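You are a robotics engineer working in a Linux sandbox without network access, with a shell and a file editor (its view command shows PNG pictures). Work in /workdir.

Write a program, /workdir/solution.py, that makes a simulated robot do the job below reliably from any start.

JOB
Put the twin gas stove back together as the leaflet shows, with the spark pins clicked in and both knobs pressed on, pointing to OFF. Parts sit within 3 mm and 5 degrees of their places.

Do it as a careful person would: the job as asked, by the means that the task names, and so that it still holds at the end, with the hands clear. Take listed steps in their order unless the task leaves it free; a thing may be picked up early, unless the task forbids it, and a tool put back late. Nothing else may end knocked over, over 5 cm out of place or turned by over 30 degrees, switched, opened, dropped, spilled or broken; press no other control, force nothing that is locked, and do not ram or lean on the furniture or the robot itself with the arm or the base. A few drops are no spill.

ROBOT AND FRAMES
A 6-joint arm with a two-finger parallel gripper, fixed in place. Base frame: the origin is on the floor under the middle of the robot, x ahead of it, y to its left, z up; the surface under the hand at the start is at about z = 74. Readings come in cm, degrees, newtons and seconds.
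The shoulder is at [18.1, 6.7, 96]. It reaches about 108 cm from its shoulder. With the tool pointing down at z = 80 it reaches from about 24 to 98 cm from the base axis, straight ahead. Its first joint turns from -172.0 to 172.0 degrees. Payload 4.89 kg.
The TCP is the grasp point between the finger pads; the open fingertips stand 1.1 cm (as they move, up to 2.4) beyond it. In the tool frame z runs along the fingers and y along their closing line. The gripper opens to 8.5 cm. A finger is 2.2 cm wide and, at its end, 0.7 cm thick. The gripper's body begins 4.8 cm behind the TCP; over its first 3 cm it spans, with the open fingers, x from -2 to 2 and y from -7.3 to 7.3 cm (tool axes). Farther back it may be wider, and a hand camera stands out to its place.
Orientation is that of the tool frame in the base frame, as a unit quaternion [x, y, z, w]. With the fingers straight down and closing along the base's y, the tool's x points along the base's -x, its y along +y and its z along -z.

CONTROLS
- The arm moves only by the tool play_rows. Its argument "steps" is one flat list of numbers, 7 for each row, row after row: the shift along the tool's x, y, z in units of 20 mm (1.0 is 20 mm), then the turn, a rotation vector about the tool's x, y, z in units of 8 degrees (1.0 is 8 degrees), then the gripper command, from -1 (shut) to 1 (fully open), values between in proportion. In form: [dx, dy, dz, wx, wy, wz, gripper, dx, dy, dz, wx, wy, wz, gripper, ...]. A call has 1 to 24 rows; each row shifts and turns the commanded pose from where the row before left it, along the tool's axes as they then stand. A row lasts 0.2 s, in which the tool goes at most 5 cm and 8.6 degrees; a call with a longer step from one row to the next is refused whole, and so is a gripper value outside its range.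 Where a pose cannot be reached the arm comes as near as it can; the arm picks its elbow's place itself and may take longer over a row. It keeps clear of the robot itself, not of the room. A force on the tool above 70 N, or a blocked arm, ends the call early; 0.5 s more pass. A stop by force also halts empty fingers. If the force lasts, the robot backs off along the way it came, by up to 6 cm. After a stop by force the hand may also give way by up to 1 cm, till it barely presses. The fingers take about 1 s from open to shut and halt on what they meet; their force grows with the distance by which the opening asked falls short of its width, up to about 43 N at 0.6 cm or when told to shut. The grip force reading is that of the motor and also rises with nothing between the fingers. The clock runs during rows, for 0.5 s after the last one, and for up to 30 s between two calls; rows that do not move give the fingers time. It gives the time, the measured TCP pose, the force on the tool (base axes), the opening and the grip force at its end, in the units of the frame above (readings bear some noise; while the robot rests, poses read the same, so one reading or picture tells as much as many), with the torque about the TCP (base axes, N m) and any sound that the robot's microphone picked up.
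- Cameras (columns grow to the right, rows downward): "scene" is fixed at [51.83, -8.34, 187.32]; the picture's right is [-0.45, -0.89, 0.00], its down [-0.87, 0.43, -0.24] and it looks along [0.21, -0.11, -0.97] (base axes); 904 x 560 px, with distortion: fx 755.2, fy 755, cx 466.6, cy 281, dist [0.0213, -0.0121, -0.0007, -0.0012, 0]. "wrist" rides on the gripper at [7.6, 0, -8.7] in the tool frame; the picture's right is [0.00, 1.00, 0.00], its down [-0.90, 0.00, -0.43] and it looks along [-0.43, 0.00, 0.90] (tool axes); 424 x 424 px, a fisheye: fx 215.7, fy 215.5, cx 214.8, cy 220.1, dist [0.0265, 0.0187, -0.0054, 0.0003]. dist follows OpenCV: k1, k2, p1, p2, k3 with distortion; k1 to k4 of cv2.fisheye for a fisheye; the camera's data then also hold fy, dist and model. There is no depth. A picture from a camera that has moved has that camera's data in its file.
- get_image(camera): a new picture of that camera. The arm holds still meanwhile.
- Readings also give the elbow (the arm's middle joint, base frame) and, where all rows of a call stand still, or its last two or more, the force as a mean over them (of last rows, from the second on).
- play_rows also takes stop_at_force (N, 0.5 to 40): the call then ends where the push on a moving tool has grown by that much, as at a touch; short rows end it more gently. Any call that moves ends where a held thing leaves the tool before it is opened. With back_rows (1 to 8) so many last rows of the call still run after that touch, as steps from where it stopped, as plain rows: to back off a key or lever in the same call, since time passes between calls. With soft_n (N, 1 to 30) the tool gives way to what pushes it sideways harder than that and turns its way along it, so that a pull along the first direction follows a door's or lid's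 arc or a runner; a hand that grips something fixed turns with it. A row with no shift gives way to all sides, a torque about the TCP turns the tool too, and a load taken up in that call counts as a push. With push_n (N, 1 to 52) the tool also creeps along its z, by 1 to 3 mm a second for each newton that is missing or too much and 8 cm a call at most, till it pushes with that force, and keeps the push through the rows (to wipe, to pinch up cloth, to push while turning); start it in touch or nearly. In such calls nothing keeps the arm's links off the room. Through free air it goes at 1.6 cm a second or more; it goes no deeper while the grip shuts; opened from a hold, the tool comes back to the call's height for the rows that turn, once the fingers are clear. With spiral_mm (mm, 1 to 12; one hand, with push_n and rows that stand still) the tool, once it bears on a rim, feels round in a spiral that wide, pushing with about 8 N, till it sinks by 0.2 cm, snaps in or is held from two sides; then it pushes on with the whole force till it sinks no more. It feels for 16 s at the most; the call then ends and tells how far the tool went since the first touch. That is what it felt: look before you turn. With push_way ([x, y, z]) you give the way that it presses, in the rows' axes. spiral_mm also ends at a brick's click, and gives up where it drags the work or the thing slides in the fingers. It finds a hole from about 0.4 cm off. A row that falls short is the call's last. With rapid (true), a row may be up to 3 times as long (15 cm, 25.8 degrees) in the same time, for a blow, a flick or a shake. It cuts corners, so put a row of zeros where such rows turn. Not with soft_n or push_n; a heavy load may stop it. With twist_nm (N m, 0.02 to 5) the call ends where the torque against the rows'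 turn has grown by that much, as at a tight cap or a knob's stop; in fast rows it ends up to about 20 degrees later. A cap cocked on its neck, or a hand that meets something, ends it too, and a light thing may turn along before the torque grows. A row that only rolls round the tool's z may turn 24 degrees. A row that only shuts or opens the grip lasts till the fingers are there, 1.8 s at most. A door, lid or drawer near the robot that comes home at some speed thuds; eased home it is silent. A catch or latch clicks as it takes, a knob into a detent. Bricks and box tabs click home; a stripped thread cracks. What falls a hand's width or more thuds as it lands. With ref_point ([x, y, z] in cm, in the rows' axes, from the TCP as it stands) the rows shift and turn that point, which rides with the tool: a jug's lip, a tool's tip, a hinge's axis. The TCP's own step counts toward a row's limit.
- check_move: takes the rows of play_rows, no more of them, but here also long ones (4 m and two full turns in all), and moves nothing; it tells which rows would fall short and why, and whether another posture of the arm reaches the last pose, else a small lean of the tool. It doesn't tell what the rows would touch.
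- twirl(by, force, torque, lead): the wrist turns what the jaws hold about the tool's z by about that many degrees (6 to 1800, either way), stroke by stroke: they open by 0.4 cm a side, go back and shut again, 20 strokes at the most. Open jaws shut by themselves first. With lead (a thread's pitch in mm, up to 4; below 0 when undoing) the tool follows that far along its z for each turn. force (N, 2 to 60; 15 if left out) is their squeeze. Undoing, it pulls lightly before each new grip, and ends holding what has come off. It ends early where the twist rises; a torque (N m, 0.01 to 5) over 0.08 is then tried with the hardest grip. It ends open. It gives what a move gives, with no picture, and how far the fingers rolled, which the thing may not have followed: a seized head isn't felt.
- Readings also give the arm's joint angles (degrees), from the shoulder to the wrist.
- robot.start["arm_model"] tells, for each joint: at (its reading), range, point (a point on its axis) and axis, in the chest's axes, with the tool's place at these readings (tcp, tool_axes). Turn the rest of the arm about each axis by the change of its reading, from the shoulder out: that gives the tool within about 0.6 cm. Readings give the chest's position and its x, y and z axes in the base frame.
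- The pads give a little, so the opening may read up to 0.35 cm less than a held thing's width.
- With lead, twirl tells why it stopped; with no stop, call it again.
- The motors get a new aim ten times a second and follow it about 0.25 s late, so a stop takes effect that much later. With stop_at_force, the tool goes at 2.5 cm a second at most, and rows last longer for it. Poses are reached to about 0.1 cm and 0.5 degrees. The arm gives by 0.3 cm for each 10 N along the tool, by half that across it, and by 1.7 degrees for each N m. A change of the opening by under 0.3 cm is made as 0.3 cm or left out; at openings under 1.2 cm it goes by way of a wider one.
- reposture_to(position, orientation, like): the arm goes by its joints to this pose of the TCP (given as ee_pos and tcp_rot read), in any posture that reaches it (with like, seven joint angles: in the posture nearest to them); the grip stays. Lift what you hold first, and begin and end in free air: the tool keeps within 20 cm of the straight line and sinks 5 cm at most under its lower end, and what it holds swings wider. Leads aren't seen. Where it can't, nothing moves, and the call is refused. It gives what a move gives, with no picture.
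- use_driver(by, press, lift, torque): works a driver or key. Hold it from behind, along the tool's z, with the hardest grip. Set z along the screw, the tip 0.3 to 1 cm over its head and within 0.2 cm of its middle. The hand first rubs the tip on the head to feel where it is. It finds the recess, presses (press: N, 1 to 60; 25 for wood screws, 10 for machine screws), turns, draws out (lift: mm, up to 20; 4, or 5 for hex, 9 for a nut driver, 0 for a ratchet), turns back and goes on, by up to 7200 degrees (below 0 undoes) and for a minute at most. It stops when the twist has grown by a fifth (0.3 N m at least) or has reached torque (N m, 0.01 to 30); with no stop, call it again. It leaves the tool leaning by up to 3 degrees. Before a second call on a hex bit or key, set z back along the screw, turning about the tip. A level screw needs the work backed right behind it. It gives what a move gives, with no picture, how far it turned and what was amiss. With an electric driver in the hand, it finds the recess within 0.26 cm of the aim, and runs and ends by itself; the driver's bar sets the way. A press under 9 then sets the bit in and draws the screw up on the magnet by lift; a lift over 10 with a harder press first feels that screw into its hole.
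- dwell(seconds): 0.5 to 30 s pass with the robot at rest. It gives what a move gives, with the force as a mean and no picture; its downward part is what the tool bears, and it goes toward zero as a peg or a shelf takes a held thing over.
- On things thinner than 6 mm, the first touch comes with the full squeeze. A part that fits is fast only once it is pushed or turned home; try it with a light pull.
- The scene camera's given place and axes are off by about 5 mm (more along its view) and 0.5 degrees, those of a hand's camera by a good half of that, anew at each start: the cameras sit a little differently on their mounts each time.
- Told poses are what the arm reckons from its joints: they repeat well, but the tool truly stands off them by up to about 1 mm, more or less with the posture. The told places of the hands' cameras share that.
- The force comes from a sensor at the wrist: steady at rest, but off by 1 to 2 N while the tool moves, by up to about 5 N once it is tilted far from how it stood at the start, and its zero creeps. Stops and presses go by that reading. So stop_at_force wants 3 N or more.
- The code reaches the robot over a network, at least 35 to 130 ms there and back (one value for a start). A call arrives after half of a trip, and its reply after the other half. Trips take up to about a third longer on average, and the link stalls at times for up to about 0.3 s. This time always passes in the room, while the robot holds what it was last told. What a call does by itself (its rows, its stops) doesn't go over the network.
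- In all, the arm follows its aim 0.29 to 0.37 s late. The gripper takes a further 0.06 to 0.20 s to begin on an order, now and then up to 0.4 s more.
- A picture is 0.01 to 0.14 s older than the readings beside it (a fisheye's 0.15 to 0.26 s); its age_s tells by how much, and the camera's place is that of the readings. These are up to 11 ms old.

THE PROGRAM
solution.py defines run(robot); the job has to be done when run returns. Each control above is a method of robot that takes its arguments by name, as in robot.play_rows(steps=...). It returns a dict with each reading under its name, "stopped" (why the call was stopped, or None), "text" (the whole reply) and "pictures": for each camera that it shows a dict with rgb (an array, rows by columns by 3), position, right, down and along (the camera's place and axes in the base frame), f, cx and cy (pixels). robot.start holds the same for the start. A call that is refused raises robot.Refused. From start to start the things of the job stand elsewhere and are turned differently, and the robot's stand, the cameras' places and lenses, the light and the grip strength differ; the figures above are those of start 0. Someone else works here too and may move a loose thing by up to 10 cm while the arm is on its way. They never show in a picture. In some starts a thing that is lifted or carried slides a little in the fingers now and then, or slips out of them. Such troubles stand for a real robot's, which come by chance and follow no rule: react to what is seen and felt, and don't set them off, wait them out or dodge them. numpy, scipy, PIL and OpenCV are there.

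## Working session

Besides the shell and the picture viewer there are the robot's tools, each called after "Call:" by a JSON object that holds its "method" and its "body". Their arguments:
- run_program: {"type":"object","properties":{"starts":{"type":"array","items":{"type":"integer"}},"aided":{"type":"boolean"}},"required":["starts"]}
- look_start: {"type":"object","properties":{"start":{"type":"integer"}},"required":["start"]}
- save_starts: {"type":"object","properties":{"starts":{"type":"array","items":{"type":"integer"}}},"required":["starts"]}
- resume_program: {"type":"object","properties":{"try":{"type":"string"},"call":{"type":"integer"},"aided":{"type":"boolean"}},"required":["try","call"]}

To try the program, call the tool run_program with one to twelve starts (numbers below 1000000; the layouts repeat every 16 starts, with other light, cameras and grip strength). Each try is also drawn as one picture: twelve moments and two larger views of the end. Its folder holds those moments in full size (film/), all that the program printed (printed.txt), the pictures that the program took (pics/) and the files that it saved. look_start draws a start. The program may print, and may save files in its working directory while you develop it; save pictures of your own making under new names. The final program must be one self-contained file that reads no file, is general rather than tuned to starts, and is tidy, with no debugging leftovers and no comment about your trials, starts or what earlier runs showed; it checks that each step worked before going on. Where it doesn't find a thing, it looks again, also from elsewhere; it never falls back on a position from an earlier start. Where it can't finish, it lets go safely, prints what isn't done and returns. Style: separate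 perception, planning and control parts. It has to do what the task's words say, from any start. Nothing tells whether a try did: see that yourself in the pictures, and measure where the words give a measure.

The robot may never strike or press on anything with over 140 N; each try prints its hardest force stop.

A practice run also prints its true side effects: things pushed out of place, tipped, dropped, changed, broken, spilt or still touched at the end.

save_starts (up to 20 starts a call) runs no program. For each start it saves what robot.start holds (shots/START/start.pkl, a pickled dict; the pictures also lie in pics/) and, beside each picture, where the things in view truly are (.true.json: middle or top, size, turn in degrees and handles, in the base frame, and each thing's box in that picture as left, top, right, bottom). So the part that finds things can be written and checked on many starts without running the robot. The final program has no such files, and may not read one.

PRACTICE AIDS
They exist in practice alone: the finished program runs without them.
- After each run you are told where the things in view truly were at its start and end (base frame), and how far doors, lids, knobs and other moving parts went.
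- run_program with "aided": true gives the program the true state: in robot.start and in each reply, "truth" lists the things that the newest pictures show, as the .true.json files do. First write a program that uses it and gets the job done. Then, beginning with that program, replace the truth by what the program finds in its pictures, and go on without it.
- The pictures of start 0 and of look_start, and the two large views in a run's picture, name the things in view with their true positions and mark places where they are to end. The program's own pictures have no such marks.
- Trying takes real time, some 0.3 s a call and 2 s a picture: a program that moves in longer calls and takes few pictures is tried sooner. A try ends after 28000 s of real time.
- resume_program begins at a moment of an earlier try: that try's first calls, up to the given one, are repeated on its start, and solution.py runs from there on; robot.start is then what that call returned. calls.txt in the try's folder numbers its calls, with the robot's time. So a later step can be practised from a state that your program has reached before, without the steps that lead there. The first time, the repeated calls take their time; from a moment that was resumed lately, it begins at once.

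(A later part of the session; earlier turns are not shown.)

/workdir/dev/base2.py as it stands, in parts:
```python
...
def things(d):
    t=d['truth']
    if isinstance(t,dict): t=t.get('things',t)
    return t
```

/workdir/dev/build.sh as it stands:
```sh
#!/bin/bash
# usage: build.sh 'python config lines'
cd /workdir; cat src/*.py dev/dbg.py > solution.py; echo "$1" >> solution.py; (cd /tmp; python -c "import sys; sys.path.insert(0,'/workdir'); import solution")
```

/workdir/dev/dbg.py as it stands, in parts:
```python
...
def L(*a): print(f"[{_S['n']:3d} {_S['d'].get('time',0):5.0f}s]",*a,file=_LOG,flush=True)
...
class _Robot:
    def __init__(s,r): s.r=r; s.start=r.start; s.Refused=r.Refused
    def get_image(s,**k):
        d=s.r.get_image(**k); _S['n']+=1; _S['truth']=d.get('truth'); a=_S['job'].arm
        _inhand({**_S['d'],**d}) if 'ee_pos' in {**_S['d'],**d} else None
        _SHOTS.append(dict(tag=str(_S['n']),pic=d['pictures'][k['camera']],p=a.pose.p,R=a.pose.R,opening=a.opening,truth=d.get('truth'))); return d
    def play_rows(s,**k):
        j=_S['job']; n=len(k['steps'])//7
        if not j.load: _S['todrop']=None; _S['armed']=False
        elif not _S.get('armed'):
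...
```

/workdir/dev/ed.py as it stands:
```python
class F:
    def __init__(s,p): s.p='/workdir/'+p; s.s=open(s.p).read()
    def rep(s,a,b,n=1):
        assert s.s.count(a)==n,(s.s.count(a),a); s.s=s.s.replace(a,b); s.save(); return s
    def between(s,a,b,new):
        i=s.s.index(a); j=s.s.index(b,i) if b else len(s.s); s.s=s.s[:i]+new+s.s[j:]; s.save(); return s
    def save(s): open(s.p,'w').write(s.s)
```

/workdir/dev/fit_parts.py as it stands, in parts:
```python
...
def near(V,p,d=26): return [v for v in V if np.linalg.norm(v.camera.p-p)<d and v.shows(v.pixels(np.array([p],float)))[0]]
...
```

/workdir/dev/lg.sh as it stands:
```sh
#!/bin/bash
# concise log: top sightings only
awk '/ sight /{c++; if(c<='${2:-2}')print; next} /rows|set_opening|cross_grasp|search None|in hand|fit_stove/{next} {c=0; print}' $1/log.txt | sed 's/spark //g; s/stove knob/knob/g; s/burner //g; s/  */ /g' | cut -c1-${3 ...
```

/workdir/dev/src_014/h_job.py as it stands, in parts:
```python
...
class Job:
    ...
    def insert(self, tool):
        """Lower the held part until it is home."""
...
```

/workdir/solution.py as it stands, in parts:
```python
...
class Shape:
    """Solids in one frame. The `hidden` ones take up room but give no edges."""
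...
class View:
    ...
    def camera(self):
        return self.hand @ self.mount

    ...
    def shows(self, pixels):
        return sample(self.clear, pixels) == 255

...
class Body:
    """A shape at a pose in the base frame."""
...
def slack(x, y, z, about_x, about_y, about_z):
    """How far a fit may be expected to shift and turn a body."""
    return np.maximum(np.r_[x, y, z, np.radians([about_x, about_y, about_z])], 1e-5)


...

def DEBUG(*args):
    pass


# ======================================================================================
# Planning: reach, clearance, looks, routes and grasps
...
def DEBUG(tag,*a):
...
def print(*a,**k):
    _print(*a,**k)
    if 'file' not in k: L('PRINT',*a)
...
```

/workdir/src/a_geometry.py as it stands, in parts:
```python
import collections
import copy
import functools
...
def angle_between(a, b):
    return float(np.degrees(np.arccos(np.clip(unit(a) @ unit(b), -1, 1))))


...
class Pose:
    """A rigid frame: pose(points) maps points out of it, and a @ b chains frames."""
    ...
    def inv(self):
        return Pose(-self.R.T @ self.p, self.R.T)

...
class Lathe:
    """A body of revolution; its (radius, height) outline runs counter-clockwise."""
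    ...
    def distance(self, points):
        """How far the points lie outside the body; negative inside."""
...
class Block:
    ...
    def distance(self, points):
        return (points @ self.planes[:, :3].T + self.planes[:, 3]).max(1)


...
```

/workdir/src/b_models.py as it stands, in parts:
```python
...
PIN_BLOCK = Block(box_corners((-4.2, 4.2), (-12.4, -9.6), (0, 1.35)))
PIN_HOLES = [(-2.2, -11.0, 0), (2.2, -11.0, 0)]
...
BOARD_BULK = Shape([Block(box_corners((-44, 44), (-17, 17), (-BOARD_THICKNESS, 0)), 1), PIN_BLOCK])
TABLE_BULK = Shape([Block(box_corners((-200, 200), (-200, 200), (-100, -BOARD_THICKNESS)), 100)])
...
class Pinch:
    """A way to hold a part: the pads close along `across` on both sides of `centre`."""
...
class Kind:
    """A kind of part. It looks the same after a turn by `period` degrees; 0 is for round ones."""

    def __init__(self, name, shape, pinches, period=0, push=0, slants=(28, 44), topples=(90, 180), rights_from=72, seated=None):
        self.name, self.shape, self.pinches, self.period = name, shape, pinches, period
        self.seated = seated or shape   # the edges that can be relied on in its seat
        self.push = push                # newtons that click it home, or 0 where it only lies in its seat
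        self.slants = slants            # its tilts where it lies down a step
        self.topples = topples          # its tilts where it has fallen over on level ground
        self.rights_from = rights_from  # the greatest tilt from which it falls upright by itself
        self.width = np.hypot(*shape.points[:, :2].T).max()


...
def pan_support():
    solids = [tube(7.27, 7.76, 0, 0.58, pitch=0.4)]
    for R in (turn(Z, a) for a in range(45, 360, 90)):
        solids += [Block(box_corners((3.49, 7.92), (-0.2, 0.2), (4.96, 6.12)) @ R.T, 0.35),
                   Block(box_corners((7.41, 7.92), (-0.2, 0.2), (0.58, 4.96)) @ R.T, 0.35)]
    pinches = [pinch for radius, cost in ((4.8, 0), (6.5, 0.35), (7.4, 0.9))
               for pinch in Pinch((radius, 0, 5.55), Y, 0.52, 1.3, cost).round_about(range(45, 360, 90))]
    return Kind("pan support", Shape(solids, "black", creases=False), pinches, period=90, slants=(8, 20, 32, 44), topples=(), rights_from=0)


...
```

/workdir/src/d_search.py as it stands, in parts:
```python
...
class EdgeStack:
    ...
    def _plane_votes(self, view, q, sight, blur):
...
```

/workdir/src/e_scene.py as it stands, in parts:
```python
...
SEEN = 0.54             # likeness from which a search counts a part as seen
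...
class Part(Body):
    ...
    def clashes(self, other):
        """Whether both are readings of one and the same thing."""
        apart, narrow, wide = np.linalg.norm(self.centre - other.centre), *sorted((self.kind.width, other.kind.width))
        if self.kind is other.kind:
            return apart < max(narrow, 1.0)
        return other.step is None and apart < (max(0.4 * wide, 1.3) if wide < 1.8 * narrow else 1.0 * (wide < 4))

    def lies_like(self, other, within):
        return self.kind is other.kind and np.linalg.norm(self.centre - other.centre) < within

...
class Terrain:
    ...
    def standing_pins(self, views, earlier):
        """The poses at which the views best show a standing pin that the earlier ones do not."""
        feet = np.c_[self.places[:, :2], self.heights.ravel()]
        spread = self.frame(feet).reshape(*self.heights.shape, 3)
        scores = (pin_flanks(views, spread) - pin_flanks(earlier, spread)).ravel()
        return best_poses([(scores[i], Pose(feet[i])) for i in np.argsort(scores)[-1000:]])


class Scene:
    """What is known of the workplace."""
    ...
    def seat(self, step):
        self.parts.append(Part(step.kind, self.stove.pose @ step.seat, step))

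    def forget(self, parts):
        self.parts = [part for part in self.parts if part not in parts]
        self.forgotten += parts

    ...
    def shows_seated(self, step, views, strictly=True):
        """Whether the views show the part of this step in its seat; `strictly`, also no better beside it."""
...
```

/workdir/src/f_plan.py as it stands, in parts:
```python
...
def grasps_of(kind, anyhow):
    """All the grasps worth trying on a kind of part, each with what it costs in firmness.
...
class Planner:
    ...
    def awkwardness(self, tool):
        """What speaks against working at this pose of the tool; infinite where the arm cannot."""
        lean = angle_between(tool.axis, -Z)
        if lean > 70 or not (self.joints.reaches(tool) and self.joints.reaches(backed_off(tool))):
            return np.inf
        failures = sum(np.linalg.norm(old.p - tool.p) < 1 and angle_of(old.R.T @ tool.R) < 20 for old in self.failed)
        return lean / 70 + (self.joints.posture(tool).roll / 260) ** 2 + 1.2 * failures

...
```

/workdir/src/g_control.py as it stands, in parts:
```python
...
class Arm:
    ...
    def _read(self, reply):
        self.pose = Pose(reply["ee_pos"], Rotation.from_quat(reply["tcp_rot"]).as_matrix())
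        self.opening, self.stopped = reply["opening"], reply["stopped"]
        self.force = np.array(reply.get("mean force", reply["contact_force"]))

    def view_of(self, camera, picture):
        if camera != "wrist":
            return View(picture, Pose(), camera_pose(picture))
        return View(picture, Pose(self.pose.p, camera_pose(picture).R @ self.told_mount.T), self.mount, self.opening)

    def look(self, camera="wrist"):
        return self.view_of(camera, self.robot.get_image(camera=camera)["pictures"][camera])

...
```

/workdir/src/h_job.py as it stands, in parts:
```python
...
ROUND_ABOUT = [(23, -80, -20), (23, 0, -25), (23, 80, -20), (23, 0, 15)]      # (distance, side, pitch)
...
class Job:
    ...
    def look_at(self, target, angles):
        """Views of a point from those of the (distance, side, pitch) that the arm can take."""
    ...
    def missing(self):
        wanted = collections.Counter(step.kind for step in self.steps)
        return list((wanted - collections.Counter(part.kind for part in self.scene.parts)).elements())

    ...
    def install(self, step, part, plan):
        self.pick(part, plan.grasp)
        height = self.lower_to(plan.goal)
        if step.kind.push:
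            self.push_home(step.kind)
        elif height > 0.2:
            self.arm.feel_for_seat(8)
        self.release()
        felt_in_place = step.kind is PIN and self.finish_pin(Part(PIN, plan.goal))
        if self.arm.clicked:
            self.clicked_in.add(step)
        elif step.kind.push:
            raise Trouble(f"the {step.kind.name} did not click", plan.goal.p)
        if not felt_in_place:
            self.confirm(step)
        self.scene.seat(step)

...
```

```bash
cd /workdir && cat >> dev/dbg.py <<'E'
PRESEAT=0
_sv=Scene.survey
def _survey(s,kinds,views):
    j=_S['job']
    if not PRESEAT: return _sv(s,kinds,views)
    for st in j.steps[:PRESEAT]: s.seat(st)
    _sv(s,j.missing(),views); s.forget([p for p in s.parts if p.step is None and any(w in p.kind.name for w in ONLY)]); s.forgotten=[]; s.accounted_for=set()
    j.steps=j.steps[:PRESEAT]+[st for st in j.steps[PRESEAT:] if any(w in st.name for w in ONLY)]; ONLY.clear()
Scene.survey=_survey
E
dev/build.sh 'PRESEAT=6; ONLY=["large flame ring"]; ATTEMPTS=6'
```

```text
(no output)
```

Call:
{"method": "resume_program", "body": {"try": "026_start62", "call": 316, "aided": true}}

```text
start 62: the program crashed; ended at 761 s after 0 calls; force stops 0; side effects: none; picture: runs/027_start62/film.png
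truly, at the start (base frame, cm): drip dish middle [76.9, 14.8, 75.7], turned 53.0 degrees; large burner cup middle [71.1, 1.8, 76.5], turned -135.0 degrees; large flame ring middle [64.7, 6.7, 75.9], turned -135.0 degrees; large burner top middle [60.5, -0.4, 75.9], turned -135.0 degrees; pan support middle [94.1, 3.0, 78.1], turned 115.0 degrees; drip dish middle [24.4, -37.8, 75.7], turned -135.0 degrees; small burner cup middle [34.0, -18.7, 76.5], turned -139.0 degrees; small flame ring middle [34.9, -28.1, 75.9], turned 76.0 degrees; small burner top middle [39.5, -12.7, 75.9], turned 162.0 degrees; pan support middle [38.3, -48.9, 78.2], turned -135.0 degrees; spark pin middle [50.7, -9.4, 77.0], turned -135.0 degrees; stove knob middle [50.4, -3.2, 76.2], turned 51.0 degrees; spark pin middle [47.6, -12.5, 77.0], turned -135.0 degrees; stove knob middle [42.4, -19.0, 76.2], turned 174.0 degrees; twin stove middle [60.8, -23.3, 78.7], turned -135.0 degrees; gas stove board middle [56.9, -18.7, 75.2], turned -135.0 degrees
truly, at the end (base frame, cm): drip dish middle [70.0, -16.9, 81.5], turned 66.0 degrees; large burner cup middle [70.0, -17.0, 82.9], turned 139.0 degrees; large flame ring middle [80.7, -7.9, 75.9], turned -131.0 degrees; large burner top middle [60.5, -0.4, 75.9], turned -135.0 degrees; pan support middle [94.1, 3.0, 78.1], turned 115.0 degrees; drip dish middle [55.2, -31.8, 81.5], turned -98.0 degrees; small burner cup middle [55.1, -31.8, 82.9], turned -130.0 degrees; small flame ring middle [34.9, -28.1, 75.9], turned 76.0 degrees; small burner top middle [39.5, -12.7, 75.9], turned 162.0 degrees; pan support middle [38.2, -49.0, 78.2], turned -134.0 degrees; spark pin middle [72.6, -19.6, 83.3], turned -165.0 degrees; stove knob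 middle [50.4, -3.2, 76.2], turned 51.0 degrees; spark pin middle [57.8, -34.4, 83.3], turned -156.0 degrees; stove knob middle [42.4, -19.0, 76.2], turned 174.0 degrees; twin stove middle [60.8, -23.3, 78.7], turned -135.0 degrees; gas stove board middle [56.9, -18.7, 75.2], turned -135.0 degrees
Traceback (most recent call last):
  File "solution.py", line 1936, in run
    try: _run(_Robot(robot))
         ~~~~^^^^^^^^^^^^^^^
  File "solution.py", line 1823, in run
    job = Job(robot)
  File "solution.py", line 1929, in _i
    _S['job']=s; _init(s,r); _RNG=np.random.default_rng(int(r.start['pictures']['scene']['rgb'].sum())+SEED)
                 ~~~~~^^^^^
  File "solution.py", line 1520, in __init__
    self.robot, self.arm = robot, Arm(robot)
                                  ~~~^^^^^^^
  File "solution.py", line 1409, in __init__
    self.mount = self.pose.inv @ camera_pose(robot.start["pictures"]["wrist"])
                                             ~~~~~~~~~~~~~~~~~~~~~~~^^^^^^^^^
KeyError: 'wrist'

calls 0 pics 0 cpu 1
Traceback (most recent call last):
  File "solution.py", line 1940, in run
    pickle.dump((*PP(j.arm.mount),*PP(j.scene.stove.pose),*PP(j.scene.board.pose)),open('cal.pkl','wb'))
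                     ^^^^^
AttributeError: 'Job' object has no attribute 'arm'
```

```bash
cd /workdir && python - <<'E'
import sys; sys.path.insert(0,'dev')
from ed import F
F('dev/dbg.py').rep("""    def __init__(s,r): s.r=r; s.start=r.start; s.Refused=r.Refused
""","""    def __init__(s,r):
        s.r=r; s.start=r.start; s.Refused=r.Refused
        if 'wrist' not in r.start.get('pictures',{}) or r.start['time']>5:
            R=Rotation.from_quat(r.start['tcp_rot']).as_matrix(); r.play_rows(steps=[float(x) for x in [*(R.T@Z*1.5),0,0,0,1]*5])
            d=dict(r.reposture_to(position=[40.45,-34.35,112.4],orientation=[0,1,0,0],like=[-60.9,-3.2,0,95.9,92.7,90,-60.9])); r.dwell(seconds=1)
            s.start={**r.start,**d,'pictures':{c:r.get_image(camera=c)['pictures'][c] for c in('scene','wrist')}}
    def reposture_to(s,**k): L('REPOSTURE'); return s.r.reposture_to(**k)
""")
E
dev/build.sh 'PRESEAT=6; ONLY=["large flame ring"]; ATTEMPTS=6'
```

```text
(no output)
```

Call:
{"method": "resume_program", "body": {"try": "026_start62", "call": 316, "aided": true}}

```text
start 62: the program ran to its end; ended at 1176 s after 166 calls; force stops 0; side effects: none; picture: runs/028_start62/film.png
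truly, at the start (base frame, cm): drip dish middle [76.9, 14.8, 75.7], turned 53.0 degrees; large burner cup middle [71.1, 1.8, 76.5], turned -135.0 degrees; large flame ring middle [64.7, 6.7, 75.9], turned -135.0 degrees; large burner top middle [60.5, -0.4, 75.9], turned -135.0 degrees; pan support middle [94.1, 3.0, 78.1], turned 115.0 degrees; drip dish middle [24.4, -37.8, 75.7], turned -135.0 degrees; small burner cup middle [34.0, -18.7, 76.5], turned -139.0 degrees; small flame ring middle [34.9, -28.1, 75.9], turned 76.0 degrees; small burner top middle [39.5, -12.7, 75.9], turned 162.0 degrees; pan support middle [38.3, -48.9, 78.2], turned -135.0 degrees; spark pin middle [50.7, -9.4, 77.0], turned -135.0 degrees; stove knob middle [50.4, -3.2, 76.2], turned 51.0 degrees; spark pin middle [47.6, -12.5, 77.0], turned -135.0 degrees; stove knob middle [42.4, -19.0, 76.2], turned 174.0 degrees; twin stove middle [60.8, -23.3, 78.7], turned -135.0 degrees; gas stove board middle [56.9, -18.7, 75.2], turned -135.0 degrees
truly, at the end (base frame, cm): drip dish middle [70.0, -16.9, 81.5], turned 66.0 degrees; large burner cup middle [70.0, -17.0, 82.9], turned 139.0 degrees; large flame ring middle [70.1, -17.0, 84.6], turned -169.0 degrees; large burner top middle [60.5, -0.4, 75.9], turned -135.0 degrees; pan support middle [94.1, 3.0, 78.1], turned 115.0 degrees; drip dish middle [55.2, -31.8, 81.5], turned -98.0 degrees; small burner cup middle [55.1, -31.8, 82.9], turned -130.0 degrees; small flame ring middle [34.9, -28.1, 75.9], turned 76.0 degrees; small burner top middle [39.5, -12.7, 75.9], turned 162.0 degrees; pan support middle [38.2, -49.0, 78.2], turned -134.0 degrees; stove knob middle [50.4, -3.2, 76.2], turned 51.0 degrees; spark pin middle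 [57.8, -34.4, 83.3], turned -156.0 degrees; stove knob middle [42.4, -19.0, 76.2], turned 174.0 degrees; twin stove middle [60.8, -23.3, 78.7], turned -135.0 degrees; gas stove board middle [56.9, -18.7, 75.2], turned -135.0 degrees; gas stove leaflet middle [68.2, -56.2, 87.3], turned -146.0 degrees
large flame ring on the left: no loose large flame ring was found
The stove is back together.
calls 161 pics 66 cpu 89
```

```bash
cd /workdir && dev/lg.sh runs/028_start62 2 190 | head -70
```

```text
[ 33 832s] sight large top 0.81 [-15.48 -10.49 0.71] tilt 0 truth-est [-0.05 0.08 0.07] tilt 0 yaw -135.0
[ 33 832s] sight small flame ring 0.81 [22.19 -8.86 0.8 ] tilt 0 truth-est [-0.04 -0.03 -0.02] tilt 0 yaw 76.0
[ 33 832s] search 7 of 8 (18.0s)
[ 59 901s] sight large flame ring 0.51 [-24.55 9.15 0.82] tilt 0 truth-est [ 0.01 0.01 -0.04] tilt 180 yaw -131.0
[ 59 901s] sight large flame ring 0.51 [-24.55 9.16 0.82] tilt 0 truth-est [ 0.02 0.01 -0.04] tilt 180 yaw -131.0
[ 59 901s] search 0 of 1 (19.0s)
[ 67 938s] sight large flame ring 0.51 [-24.51 9.21 0.78] tilt 180 truth-est [-0.02 -0.05 0. ] tilt 180 yaw -131.0
[ 67 938s] sight large flame ring 0.51 [-24.45 9.16 0.67] tilt 0 truth-est [-0.09 0.01 0.11] tilt 180 yaw -131.0
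[ 67 938s] search 0 of 1 (5.0s)
[ 75 960s] seated large flame ring 4 0.21 off [-0.14 -0.16 0.09] tilt 0.2 yaw 0.0 | vs seat truth-est [-14.01 1.12 -8.77] tilt 180 yaw -131.0
[ 75 960s] PRINT large flame ring on the left: no loose large flame ring was found
[ 84 978s] sight large flame ring 0.61 [-24.31 9.19 0.74] tilt 0 truth-est [-0.23 -0.02 0.04] tilt 180 yaw -131.0
[ 84 978s] search 1 of 1 (6.1s)
[ 84 978s] seated drip dish 4 0.64 off [-0.07 -0.03 0.02] tilt 0.3 yaw -0.0 | vs seat truth-est [-0.08 -0.08 -0.03] tilt 0 yaw 66.0
[ 84 978s] seated large cup 4 0.67 off [ 0.05 -0.05 -0.02] tilt 0.1 yaw -0.0 | vs seat truth-est [-0.01 -0.01 -0.05] tilt 0 yaw 139.0
[ 84 978s] plan ==== large flame ring at [-24.47 9.19 0.85] ptilt 180 lean 135 depth 0.22 open 8.0 tooltilt 45 roll 96 w 5.8 goal tilt 72 tool 63 (18.0s)
[ 90 1015s] review large flame ring 0.54 d 2 moved [0.08 0.18 0. ] truth-est [ 0.16 0.1 -0.07] tilt 180 yaw -131.0
[ 95 1026s] hold large flame ring 0.64 slid [-0.36 -0. 0.6 ] [ 0.1 12.2 -0.1] tilt 60.1 truth-est [-0.3 -0.06 0.49] tilt 72 yaw -70.0
[ 96 1028s] IN HAND CHANGED [ 0.28 -0.06 -0.48] tilt 84 exp 72 dyaw -26 w 5.75
[ 97 1033s] touch [ 0. -0. -0.44] 
[ 98 1034s] IN HAND CHANGED [ 0.43 0.54 -0.21] tilt 90 exp 72 dyaw -19 w 6.88
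[107 1055s] sight large flame ring 0.57 [-31.21 -12.7 2.77] tilt 90 truth-est [-0.01 0.01 0.01] tilt 90 yaw -47.0
[107 1055s] search 1 of 1 (3.7s)
[107 1055s] plan ==== large flame ring at [-31.21 -12.7 2.77] ptilt 90 lean 45 depth 0.42 open 8.0 tooltilt 45 roll -49 w 5.8 goal tilt 25 tool 20 (0.8s)
[113 1070s] review large flame ring 0.66 d 2 moved [-0.05 -0.03 -0. ] truth-est [-0.03 -0.02 0.01] tilt 90 yaw -47.0
[117 1079s] hold large flame ring 0.91 slid [ 0.02 -0.03 -0.01] [ 0.2 -0.2 0.2] tilt 25.4 truth-est [-0.01 0.05 -0.06] tilt 25 yaw -132.0
[118 1084s] touch [-0.03 -0.03 0.01] 
[119 1084s] IN HAND CHANGED [-0.94 -0.04 0.66] tilt 0 exp 25 dyaw -45 w 6.92
[128 1104s] sight large flame ring 0.78 [-32.23 -11.96 0.75] tilt 0 truth-est [-0.06 0.04 0.03] tilt 0 yaw -135.0
[128 1104s] search 1 of 1 (3.8s)
[128 1104s] plan ==== large flame ring at [-32.23 -11.96 0.75] ptilt 0 lean 0 depth 0.42 open 8.0 tooltilt 0 roll -5 w 5.8 goal tilt 0 tool 0 (1.0s)
[134 1118s] review large flame ring 0.59 d 2 moved [-0.01 0.04 0. ] truth-est [-0.02 0.05 0.03] tilt 0 yaw -135.0
[138 1125s] hold large flame ring 0.71 slid [ 0.06 -0.02 -0.04] [-0.1 -0.9 0. ] tilt 1.2 truth-est [-0.03 -0.02 0.03] tilt 1 yaw -169.0
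[139 1130s] touch [ 0.09 -0. -0.07] 
[145 1139s] seated large flame ring 2 0.73 off [-0.02 0.12 -0.05] tilt 0.4 yaw 0.0 | vs seat truth-est [-0.08 0.06 -0.07] tilt 0 yaw -169.0
[152 1154s] seated drip dish 3 0.61 off [-0.06 -0.05 -0.02] tilt 0.2 yaw 0.0 | vs seat truth-est [-0.08 -0.08 -0.03] tilt 0 yaw 66.0
[152 1154s] seated large flame ring 3 0.72 off [-0.02 0.08 -0.07] tilt 0.4 yaw -0.0 | vs seat truth-est [-0.08 0.06 -0.07] tilt 0 yaw -169.0
[159 1171s] seated drip dish 3 0.59 off [-0.04 0. 0.01] tilt 0.5 yaw 0.0 | vs seat truth-est [-0.08 -0. -0.03] tilt 0 yaw -98.0
[159 1171s] seated small cup 3 0.60 off [ 0.04 -0.07 -0.03] tilt 0.1 yaw 0.0 | vs seat truth-est [-0. -0.07 -0.05] tilt 0 yaw -130.0
[161 1176s] PRINT The stove is back together.
[161 1176s] PRINT calls 161 pics 66 cpu 89
```

```bash
cd /workdir && for d in runs/01[4-9]* runs/02[0-6]*; do [ -f $d/log.txt ] && grep "seated pan support" $d/log.txt | awk -v d=${d#runs/} '{n=NF; for(i=1;i<=NF;i++) if($i=="yaw"&&!a){a=1;e=$(i+1)}; a=0; y=$NF; r=((y+360+45+45)%90)-45; printf "%s(%s|%.0f) ", (NR==1?d" ":""), e, r} END{print ""}'; done | grep -v '^$'
```

```text
014_start32 (0.1|0) (0.0|0) 
014_start33 (0.2|0) (-0.3|0) 
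014_start34 (-0.2|0) (0.2|0) 
014_start35 (-0.0|0) (0.2|0) 
014_start36 (0.2|0) (-0.5|0) 
014_start38 (-0.2|0) (-0.1|0) 
016_start37 (0.2|0) 
016_start41 (-0.1|0) (0.0|0) (-0.0|0) (0.1|0) 
016_start42 (-0.3|0) (0.3|0) (-0.3|0) (0.2|0) 
016_start43 (-0.3|0) (-0.4|0) (-0.3|0) (-0.4|0) 
016_start44 (0.3|0) (0.5|1) (0.3|0) (0.5|1) 
017_start40 (-0.3|0) (-0.1|0) (-0.3|0) (-0.1|0) 
017_start46 (-0.0|0) (-0.2|0) (-0.0|0) (-0.2|0) 
017_start47 (-3.3|-3) (-0.1|0) (-3.3|-3) (-0.1|0) 
017_start53 (-0.1|0) (-0.1|0) (-0.1|0) (-0.1|0) 
017_start55 (0.2|0) (0.4|0) (0.2|0) (0.4|0) 
021_start57 (0.6|1) (1.4|1) (-0.2|1) (-0.2|1) (-0.0|1) (-0.2|1) (0.1|1) (1.3|1) 
021_start59 (-0.2|0) (0.0|0) (-0.1|0) (-0.0|0) 
025_start58 (-0.1|0) (1.9|2) (-0.1|0) (1.8|2) 
025_start60 (0.3|0) (0.1|0) (0.4|0) (0.1|0) 
025_start61 (-0.7|-1) (0.0|0) (-0.6|-1) (0.1|0) 
026_start62 (-0.2|0) (3.7|4) (-0.1|0) (3.6|4) 
026_start63 (0.4|0) (0.1|0) (0.4|0) (0.0|0) 
026_start64 (-0.0|0) (-0.1|0) (0.0|0) (-0.0|0) 
```

```bash
cd /workdir && sed -n '328,345p' runs/026_start62/log.txt | cut -c1-220; grep -n -B12 "seated pan support" runs/017_start47/log.txt | head -30 | cut -c1-220
```

```text
[671  1596s] PRINT pan support on the right: the arm was stopped on its way (dev drop)
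[672  1598s]       in hand [ 0.6   0.05 14.  ] tilt 0 exp 0 dyaw 0 w 0.0
[680  1615s]   sight pan support 0.77 [34.15  7.76  3.06] tilt 0  truth-est [-0.05 -0.02 -0.01] tilt 0 yaw -134.0
[680  1615s] search 1 of 1 (4.7s)
[680  1615s] plan ==== pan support at [34.15  7.76  3.06] ptilt 0 lean 0 depth 1.30 open 2.7 tooltilt 0 roll 21 w 0.52 goal tilt 0 tool 0 (0.7s)
[687  1632s] set_opening 0.53 (0.0s)
[688  1634s]       in hand [ 0.24 -0.04  0.41] tilt 4 exp 0 dyaw 0 w 0.53
[690  1638s]   hold pan support 0.77 slid [ 0.12 -0.01  0.03] [0.  2.5 0.1] tilt 2.5  truth-est [-0.05 -0.02 -0.18] tilt 4 yaw -135.0
[691  1639s]       IN HAND CHANGED [0.05 0.05 0.1 ] tilt 1 exp 0 dyaw -0 w 0.53
[692  1644s]      rows 22 {'stop_at_force': 4} p [ 55.16 -27.03  87.87] F [ 0.  -0.3 -1.5] w 0.53 38.1 stopped in row 19: the force on the tool changed by as much as was asked; the commanded po 
[692  1644s]   touch [0.   0.08 0.21] 
[693  1661s]      rows 10 {'push_n': 8, 'spiral_mm': 4} p [ 54.77 -27.14  87.65] F [ 2.7 -2.9  5.5] w 0.53 37.7  
[700  1672s]   seated pan support 2 0.82 off [ 0.12 -0.03 -0.01] tilt 0.2 yaw 3.7 | vs seat  truth-est [0.07 0.01 0.01] tilt 0 yaw -131.0
[706  1685s]   seated pan support 3 0.80 off [ 0.01 -0.1  -0.03] tilt 0.0 yaw -0.1 | vs seat  truth-est [ 0.   -0.14  0.01] tilt 0 yaw 135.0
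[706  1685s]   seated large flame ring 3 0.58 off [-0.01  0.01 -0.02] tilt 0.1 yaw 0.0 | vs seat  truth-est [ 0.   -0.    0.49] tilt 180 yaw 151.0
[713  1702s]   seated pan support 3 0.82 off [ 0.1  -0.03 -0.04] tilt 0.1 yaw 3.6 | vs seat  truth-est [0.07 0.01 0.01] tilt 0 yaw -131.0
[713  1702s]   seated small burner top 3 0.79 off [0.04 0.21 0.01] tilt 3.7 yaw 0.0 | vs seat  truth-est [0.   0.23 0.48] tilt 180 yaw -176.0
[715  1707s] PRINT The stove is back together.
137-[267   597s]      rows 22 {'stop_at_force': 4} p [ 63.35 -23.55  84.42] F [-0.4 -0.7  0.5] w 1.32 45.1 stopped in row 18: the force on the tool changed by as much as was asked; the commanded po 
138-[267   597s]   touch [-0.01 -0.01  0.05] 
139-[268   599s]      rows 10 {'push_n': 48, 'soft_n': 2} p [ 63.34 -23.52  84.29] F [-1.2  0.1 46.6] w 1.27 44.6  snap
140-[269   602s]      rows 8 {'push_n': 1, 'soft_n': 1} p [ 63.34 -23.53  84.29] F [-0.3 -0.1 -0.1] w 1.32 44.9  
141-[275   611s]   seated stove knob 2 0.69 off [ 0.01 -0.01 -0.  ] tilt 0.0 yaw -0.2 | vs seat  truth-est [-0.05  0.01 -0.01] tilt 0 yaw -134.0
142-[275   611s] plan ==== pan support at [-36.54  16.07   3.02] ptilt 0 lean 7 depth 1.30 open 2.7 tooltilt 7 roll -11 w 0.52 goal tilt 0 tool 7 (0.5s)
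143-[282   625s] set_opening 0.53 (0.0s)
144-[283   627s]       in hand [ 0.06  0.09 -0.06] tilt 0 exp 0 dyaw -90 w 0.53
145-[285   631s]   hold pan support 0.76 slid [ 0.06  0.01 -0.03] [-0.1  0.9 -0. ] tilt 0.7  truth-est [-0.09 -0.01 -0.09] tilt 2 yaw -135.0
146-[286   635s]      rows 22 {'stop_at_force': 4} p [ 74.02 -20.58  87.85] F [ 2.2 -0.6 -2.6] w 0.53 43.6 stopped in row 18: the force on the tool changed by as much as was asked; the commanded po 
147-[286   635s]   touch [0.09 0.01 0.27] 
148-[287   653s]      rows 10 {'push_n': 8, 'spiral_mm': 4} p [ 73.96 -20.13  87.49] F [ 0.5 -2.1  7.4] w 0.53 43.3  
149:[294   664s]   seated pan support 2 0.82 off [-0.01 -0.13  0.02] tilt 0.1 yaw -3.3 | vs seat  truth-est [-0.07 -0.21 -0.02] tilt 0 yaw -138.0
150-[294   664s] plan ==== pan support at [34.49  8.23  3.09] ptilt 0 lean 0 depth 1.30 open 2.7 tooltilt 0 roll 30 w 0.52 goal tilt 0 tool 0 (0.6s)
151-[301   679s] set_opening 0.53 (0.0s)
152-[302   682s]       in hand [0.11 0.01 0.  ] tilt 0 exp 0 dyaw -90 w 0.53
153-[304   686s]   hold pan support 0.84 slid [ 0.01  0.02 -0.04] [ 0.  -0.1  0. ] tilt 0.4  truth-est [-0.07 -0.03 -0.08] tilt 0 yaw -45.0
154-[305   691s]      rows 22 {'stop_at_force': 4} p [ 60.87 -35.41  87.65] F [ 0.6 -0.5 -2.2] w 0.53 43.0 stopped in row 20: the force on the tool changed by as much as was asked; the commanded po 
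155-[305   691s]   touch [-0.04  0.01  0.04] 
156:[311   700s]   seated pan support 2 0.82 off [ 0.05 -0.06 -0.01] tilt 0.2 yaw -0.1 | vs seat  truth-est [ 0.   -0.05 -0.02] tilt 0 yaw -45.0
157:[317   713s]   seated pan support 3 0.81 off [ 0.   -0.14 -0.02] tilt 0.1 yaw -3.3 | vs seat  truth-est [-0.07 -0.21 -0.02] tilt 0 yaw -138.0
158-[317   713s]   seated large burner top 3 0.64 off [ 0.05 -0.02 -0.04] tilt 0.0 yaw 0.0 | vs seat  truth-est [ 0.   -0.   -0.05] tilt 0 yaw 96.0
159:[324   730s]   seated pan support 3 0.84 off [ 0.07 -0.07 -0.03] tilt 0.1 yaw -0.1 | vs seat  truth-est [ 0.   -0.05 -0.02] tilt 0 yaw -45.0
```

```bash
cd /workdir && for d in runs/01[2-9]* runs/02[0-6]*; do [ -f $d/log.txt ] && awk -v d=${d#runs/} '/plan ====/{k=$0; sub(/.*==== /,"",k); sub(/ at .*/,"",k)} /touch/{t=$0; sub(/.*touch/,"",t); gsub(/[][]/,"",t); split(t,a," "); if(k ~ /support|dish/ && a[3]>0.15) {print d,k,t; p=1} else p=0; next} p&&/spiral/{s=$0; sub(/.*spiral_mm.: 4./,"",s); print "      ",substr(s,1,140)} p&&/seated/{print "      ",substr($0,14,130); p=0}' $d/log.txt; done
```

```text
016_start44 drip dish   0.03 -0.04  0.25 
        p [ 79.78 -11.58  83.88] F [ 1.6 -0.1 -0.2] w 0.44 39.6 stopped in row 10: it sank and bears again, or is held from two sides; the commande
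         seated drip dish 2 0.68 off [ 0.05 -0.05 -0.  ] tilt 0.1 yaw 0.0 | vs seat  truth-est [ 0.02 -0.14 -0.04] tilt 0 yaw 52.0
017_start47 pan support  0.09 0.01 0.27 
        p [ 73.96 -20.13  87.49] F [ 0.5 -2.1  7.4] w 0.53 43.3  
         seated pan support 2 0.82 off [-0.01 -0.13  0.02] tilt 0.1 yaw -3.3 | vs seat  truth-est [-0.07 -0.21 -0.02] tilt 0 yaw -138.0
025_start58 pan support  0.06 0.05 0.34 
        p [ 55.18 -36.66  87.52] F [ 8.8 -1.1  5.2] w 0.53 37.9  
         seated pan support 2 0.81 off [ 0.01 -0.14  0.01] tilt 0.2 yaw 1.9 | vs seat  truth-est [-0.05 -0.06  0.08] tilt 0 yaw 137.0
025_start61 pan support   0.06 -0.01  0.32 
        p [ 72.18 -16.9   87.7 ] F [-0.9 -0.1  0.6] w 0.5 44.8 stopped in row 10: it sank and bears again, or is held from two sides; the commanded
          seated pan support 2 0.81 off [ 0.04 -0.07  0.  ] tilt 0.1 yaw -0.7 | vs seat  truth-est [ 0.11 -0.09 -0.  ] tilt 0 yaw 44.0
026_start62 pan support  0.   0.08 0.21 
        p [ 54.77 -27.14  87.65] F [ 2.7 -2.9  5.5] w 0.53 37.7  
         seated pan support 2 0.82 off [ 0.12 -0.03 -0.01] tilt 0.2 yaw 3.7 | vs seat  truth-est [0.07 0.01 0.01] tilt 0 yaw -131.0
```

```bash
cd /workdir && python - <<'E'
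import sys; sys.path.insert(0,'dev')
from ed import F
F('src/b_models.py').rep('''    def __init__(self, name, shape, pinches, period=0, push=0, slants=(28, 44), topples=(90, 180), rights_from=72, seated=None):
''','''    def __init__(self, name, shape, pinches, period=0, push=0, sag=0.2,
                 slants=(28, 44), topples=(90, 180), rights_from=72, seated=None):
''').rep('''        self.slants = slants ''','''        self.sag = sag                  # how early it may touch down without being caught on anything
        self.slants = slants ''').rep('''    return Kind("pan support", Shape(solids, "black", creases=False), pinches, period=90, slants=(8, 20, 32, 44), topples=(), rights_from=0)''',
'''    return Kind("pan support", Shape(solids, "black", creases=False), pinches, period=90, sag=0.45,
                slants=(8, 20, 32, 44), topples=(), rights_from=0)''')
F('src/h_job.py').rep("elif height > 0.2:","elif height > step.kind.sag:")
E
cat > dev/unused.py <<'E'
import ast,sys,collections
src=open(sys.argv[1]).read(); t=ast.parse(src)
defs=collections.Counter(); uses=collections.Counter()
for n in ast.walk(t):
    if isinstance(n,(ast.FunctionDef,ast.ClassDef)): defs[n.name]+=1
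    elif isinstance(n,ast.Name): (defs if isinstance(n.ctx,ast.Store) else uses)[n.id]+=1
    elif isinstance(n,ast.Attribute): (defs if isinstance(n.ctx,ast.Store) else uses)[n.attr]+=1
    elif isinstance(n,ast.alias): defs[n.asname or n.name]+=1
print('unused',[d for d in defs if not uses[d]])
for f in ast.walk(t):
    if isinstance(f,ast.FunctionDef):
        names=collections.Counter(n.id for n in ast.walk(f) if isinstance(n,ast.Name) and isinstance(n.ctx,ast.Load))
        st={n.id for n in ast.walk(f) if isinstance(n,ast.Name) and isinstance(n.ctx,ast.Store)}|{a.arg for a in f.args.args}
        u=[s for s in st if not names[s] and s not in('_','self')]
        if u: print(f.name,u)
print('long',[(i+1,len(l)) for i,l in enumerate(src.splitlines()) if len(l)>125])
E
cat > dev/final.sh <<'E'
#!/bin/bash
cd /workdir; cat src/*.py | python -c "
import sys,re
s=sys.stdin.read()
s=s.replace('\n\ndef DEBUG(*args):\n    pass\n','')
s=re.sub(r'(?m)^ *DEBUG\(.*\)\n','',s)
assert 'DEBUG' not in s
open('solution.py','w').write(s)"; (cd /tmp; python -c "import sys; sys.path.insert(0,'/workdir'); import solution")
E
chmod +x dev/final.sh; dev/final.sh; python dev/unused.py solution.py; wc solution.py
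```

```text
unused ['run', '__call__', '__matmul__', '_', 'force']
long [(362, 126), (370, 136), (375, 127), (676, 128), (856, 127), (1015, 126), (1106, 131), (1110, 126), (1125, 126), (1179, 127), (1224, 136), (1339, 134), (1350, 132), (1363, 127), (1374, 134), (1691, 130)]
 1824 10879 92370 solution.py
```

```bash
cd /workdir && awk 'length>125{print FILENAME":"FNR": "$0}' src/*.py
```

```text
src/b_models.py:111:     outline = [(bore, 0), (radius - 0.7, 0), (radius - 0.6, 0.45), (radius - 0.15, 0.45), (radius - 0.05, 1.65), (bore, 1.72)]
src/b_models.py:119:     return Kind(size + " burner top", Shape([Lathe(outline)], "black"), pinches, seated=Shape([Lathe(outline)], "black", creases=False))
src/b_models.py:124:     pinches = [Pinch((0, 0, 1.4), X, 1.25, 0.75), Pinch((0, 0, 1.4), Y, 3.25, 0.75, 2.5), Pinch((0, 0, 0.25), Y, 3.56, 1.2, 5)]
src/d_search.py:25:                 votes, weights = self._plane_votes(view, to_camera(plane + z * Z).astype(np.float32), plane + z * Z - eye, blur)
src/e_scene.py:107:     rooms = slack(0.04, 0.03, 0.04, 0.5, 0.5, 0.5), slack(0.04, 0.03, 0.45, rock, 0.5, 0.5), slack(0.5, 0.03, 0.45, rock, 8, 1)
src/e_scene.py:267:         twists = [np.zeros(6)] + [size * np.eye(6)[k] for k, size in ((2, 0.4), (3, rock), (3, -rock), (4, rock), (4, -rock))]
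src/e_scene.py:360:                 guesses += [Pose(hole) for hole in PIN_HOLES] + (terrain.standing_pins(views, self.first_views) if tumbled else [])
src/e_scene.py:364:                 if not any(score > SEEN + 0.12 and part.clashes(other) and angle_between(part.pose.axis, other.pose.axis) < 45
src/e_scene.py:379:             hints, letdowns = (sum(part.lies_like(old, 0.4) for old in known) for known in (self.old_hunches, self.forgotten))
src/f_plan.py:42:         elbow = self.shoulder + to_elbow * along + np.sqrt(max(self.upper_arm ** 2 - to_elbow ** 2, 0)) * np.cross(along, left)
src/f_plan.py:87:         gap = (obstacle.shape.distance(obstacle.pose.inv(near[:, :3]), near[:, 3] + enough) - near[:, 3]).min() if len(near) else enough
src/f_plan.py:202:         options = [(cost + self.awkwardness(part.pose @ grasp.hold), grasp) for cost, grasp in grasps_of(part.kind, anyhow or toppled)
src/f_plan.py:213:                 alike = tuple(np.r_[grasp.hold.R[2] if part.kind.period < 360 else grasp.hold.R.ravel(), grasp.hold.inv.p].round(2))
src/f_plan.py:226:         things = [body for body in obstacles if body.shape not in (BOARD_BULK, TABLE_BULK)] + [Body(Shape([PIN_BLOCK]), board)]
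src/f_plan.py:237:         options = [(cost + self.awkwardness(part.pose @ grasp.hold) + 6 * abs(part.pose.R @ grasp.pinch.across @ tool.R[:, 1]), grasp)
src/h_job.py:199:         if not (self.scene.shows_seated(step, views) or self.scene.shows_seated(step, views + self.look_at(seat.p, ROUND_ABOUT))):
```

```bash
cd /workdir && python - <<'E'
import sys; sys.path.insert(0,'dev')
from ed import F
F('src/a_geometry.py').rep('import collections\nimport copy','''"""Put the twin gas stove back together as its leaflet shows.

The stove and its parts are found by fitting edge models to pictures from the hand's camera. The parts go in in the
leaflet's order, and each is checked by touch, sound or sight before the next. What has moved, slipped or missed its
seat is searched for and fitted again.

Contents: geometry, models, perception, planning, control, the job.
"""

import collections
import copy''')
F('src/b_models.py').rep('''    outline = [(bore, 0), (radius - 0.7, 0), (radius - 0.6, 0.45), (radius - 0.15, 0.45), (radius - 0.05, 1.65), (bore, 1.72)]''',
'''    outline = [(bore, 0), (radius - 0.7, 0), (radius - 0.6, 0.45), (radius - 0.15, 0.45),
               (radius - 0.05, 1.65), (bore, 1.72)]''').rep('''pinches, seated=Shape([Lathe(outline)], "black", creases=False))''','''pinches,
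                seated=Shape([Lathe(outline)], "black", creases=False))''').rep('''Y, 3.25, 0.75, 2.5), Pinch(''','''Y, 3.25, 0.75, 2.5),
               Pinch(''')
F('src/d_search.py').rep('''                votes, weights = self._plane_votes(view, to_camera(plane + z * Z).astype(np.float32), plane + z * Z - eye, blur)
''','''                points = plane + z * Z
                votes, weights = self._plane_votes(view, to_camera(points).astype(np.float32), points - eye, blur)
''')
F('src/e_scene.py').rep('''    rooms = slack(0.04, 0.03, 0.04, 0.5, 0.5, 0.5), slack(0.04, 0.03, 0.45, rock, 0.5, 0.5), slack(0.5, 0.03, 0.45, rock, 8, 1)''',
'''    rooms = [slack(0.04, 0.03, 0.04, 0.5, 0.5, 0.5), slack(0.04, 0.03, 0.45, rock, 0.5, 0.5),
             slack(0.5, 0.03, 0.45, rock, 8, 1)]''').rep('''        twists = [np.zeros(6)] + [size * np.eye(6)[k] for k, size in ((2, 0.4), (3, rock), (3, -rock), (4, rock), (4, -rock))]''',
'''        nudges = (2, 0), (2, 0.4), (3, rock), (3, -rock), (4, rock), (4, -rock)
        twists = [size * np.eye(6)[k] for k, size in nudges]''').rep('''                guesses += [Pose(hole) for hole in PIN_HOLES] + (terrain.standing_pins(views, self.first_views) if tumbled else [])
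''','''                guesses += [Pose(hole) for hole in PIN_HOLES]
                guesses += terrain.standing_pins(views, self.first_views) if tumbled else []
''').rep('''                if not any(score > SEEN + 0.12 and part.clashes(other) and angle_between(part.pose.axis, other.pose.axis) < 45
                           for score, other in sightings):''','''                if not any(part.clashes(other) and angle_between(part.pose.axis, other.pose.axis) < 45
                           for score, other in sightings if score > SEEN + 0.12):''').rep('''            hints, letdowns = (sum(part.lies_like(old, 0.4) for old in known) for known in (self.old_hunches, self.forgotten))
''','''            hints = sum(part.lies_like(old, 0.4) for old in self.old_hunches)
            letdowns = sum(part.lies_like(old, 0.4) for old in self.forgotten)
''')
F('src/f_plan.py').rep('''        elbow = self.shoulder + to_elbow * along + np.sqrt(max(self.upper_arm ** 2 - to_elbow ** 2, 0)) * np.cross(along, left)
''','''        elbow_rise = np.sqrt(max(self.upper_arm ** 2 - to_elbow ** 2, 0))
        elbow = self.shoulder + to_elbow * along + elbow_rise * np.cross(along, left)
''').rep('''        gap = (obstacle.shape.distance(obstacle.pose.inv(near[:, :3]), near[:, 3] + enough) - near[:, 3]).min() if len(near) else enough
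        result.append(min(gap, enough))
''','''        distances = obstacle.shape.distance(obstacle.pose.inv(near[:, :3]), near[:, 3] + enough) if len(near) else 0
        result.append(np.min(distances - near[:, 3], initial=enough))
''').rep('''grasp.hold), grasp) for cost, grasp in grasps_of(part.kind, anyhow or toppled)
''','''grasp.hold), grasp)
                   for cost, grasp in grasps_of(part.kind, anyhow or toppled)
''').rep('''                alike = tuple(np.r_[grasp.hold.R[2] if part.kind.period < 360 else grasp.hold.R.ravel(), grasp.hold.inv.p].round(2))
''','''                bearing = grasp.hold.R[2] if part.kind.period < 360 else grasp.hold.R.ravel()
                alike = tuple(np.r_[bearing, grasp.hold.inv.p].round(2))
''').rep('''        things = [body for body in obstacles if body.shape not in (BOARD_BULK, TABLE_BULK)] + [Body(Shape([PIN_BLOCK]), board)]
''','''        things = [body for body in obstacles if body.shape not in (BOARD_BULK, TABLE_BULK)]
        things.append(Body(Shape([PIN_BLOCK]), board))
''').rep('''        options = [(cost + self.awkwardness(part.pose @ grasp.hold) + 6 * abs(part.pose.R @ grasp.pinch.across @ tool.R[:, 1]), grasp)
''','''        last_across = part.pose.R.T @ tool.R[:, 1]
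        options = [(cost + self.awkwardness(part.pose @ grasp.hold) + 6 * abs(grasp.pinch.across @ last_across), grasp)
''')
F('src/g_control.py').rep('''        self.force = np.array(reply.get("mean force", reply["contact_force"]))
''','').rep('''    def look(self, camera="wrist"):
        return self.view_of(camera, self.robot.get_image(camera=camera)["pictures"][camera])''','''    def look(self):
        return self.view_of("wrist", self.robot.get_image(camera="wrist")["pictures"]["wrist"])''')
F('src/h_job.py').rep('''        if not (self.scene.shows_seated(step, views) or self.scene.shows_seated(step, views + self.look_at(seat.p, ROUND_ABOUT))):
''','''        if not (self.scene.shows_seated(step, views)
                or self.scene.shows_seated(step, views + self.look_at(seat.p, ROUND_ABOUT))):
''')
E
dev/final.sh; python dev/unused.py solution.py; (timeout 570 python dev/t_scene.py 0 2 > /tmp/a.txt 2>&1 & timeout 570 python dev/t_scene.py 1 2 > /tmp/b.txt 2>&1; wait); cat /tmp/a.txt /tmp/b.txt | cut -c1-200
```

```text
unused ['run', '__call__', '__matmul__', '_']
long []
16 21s 14  lc 0.61 e0.03 t0/0 y0 | false [(0.29, 'spark pin'), (0.36, 'small burner cup')]
19 22s 14  lc 0.62 e0.03 t1/0 y0 | false [(0.4, 'spark pin'), (0.5, 'spark pin')]
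21 25s 14  sk 0.67 e0.22 t29/31 y3 | false [(0.52, 'small burner top'), (0.52, 'small burner top')]
23 22s 14  ps 0.86 e0.23 t0/0 y-0 | false [(0.47, 'spark pin'), (0.49, 'spark pin')]
26 23s 14  false [(0.32, 'spark pin'), (0.34, 'spark pin')]
28 23s 14  false [(0.46, 'spark pin'), (0.46, 'spark pin')]
30 22s 14  false [(0.36, 'small burner cup'), (0.45, 'spark pin')]
17 23s 14  false [(0.36, 'drip dish'), (0.46, 'spark pin')]
20 20s 14  false [(0.33, 'spark pin'), (0.43, 'spark pin')]
22 24s 14  false [(0.37, 'small burner top'), (0.41, 'spark pin')]
25 26s 14  lc 0.58 e0.04 t2/0 y0 | sk 0.60 e0.24 t32/33 y-2 | false [(0.39, 'small burner top'), (0.4, 'small burner top')]
27 23s 14  false [(0.43, 'small burner top'), (0.44, 'spark pin')]
29 24s 14  lc 0.65 e0.20 t1/0 y0 | false [(0.45, 'spark pin'), (0.46, 'spark pin')]
31 21s 14  false [(0.39, 'small burner cup'), (0.54, 'spark pin')]
```

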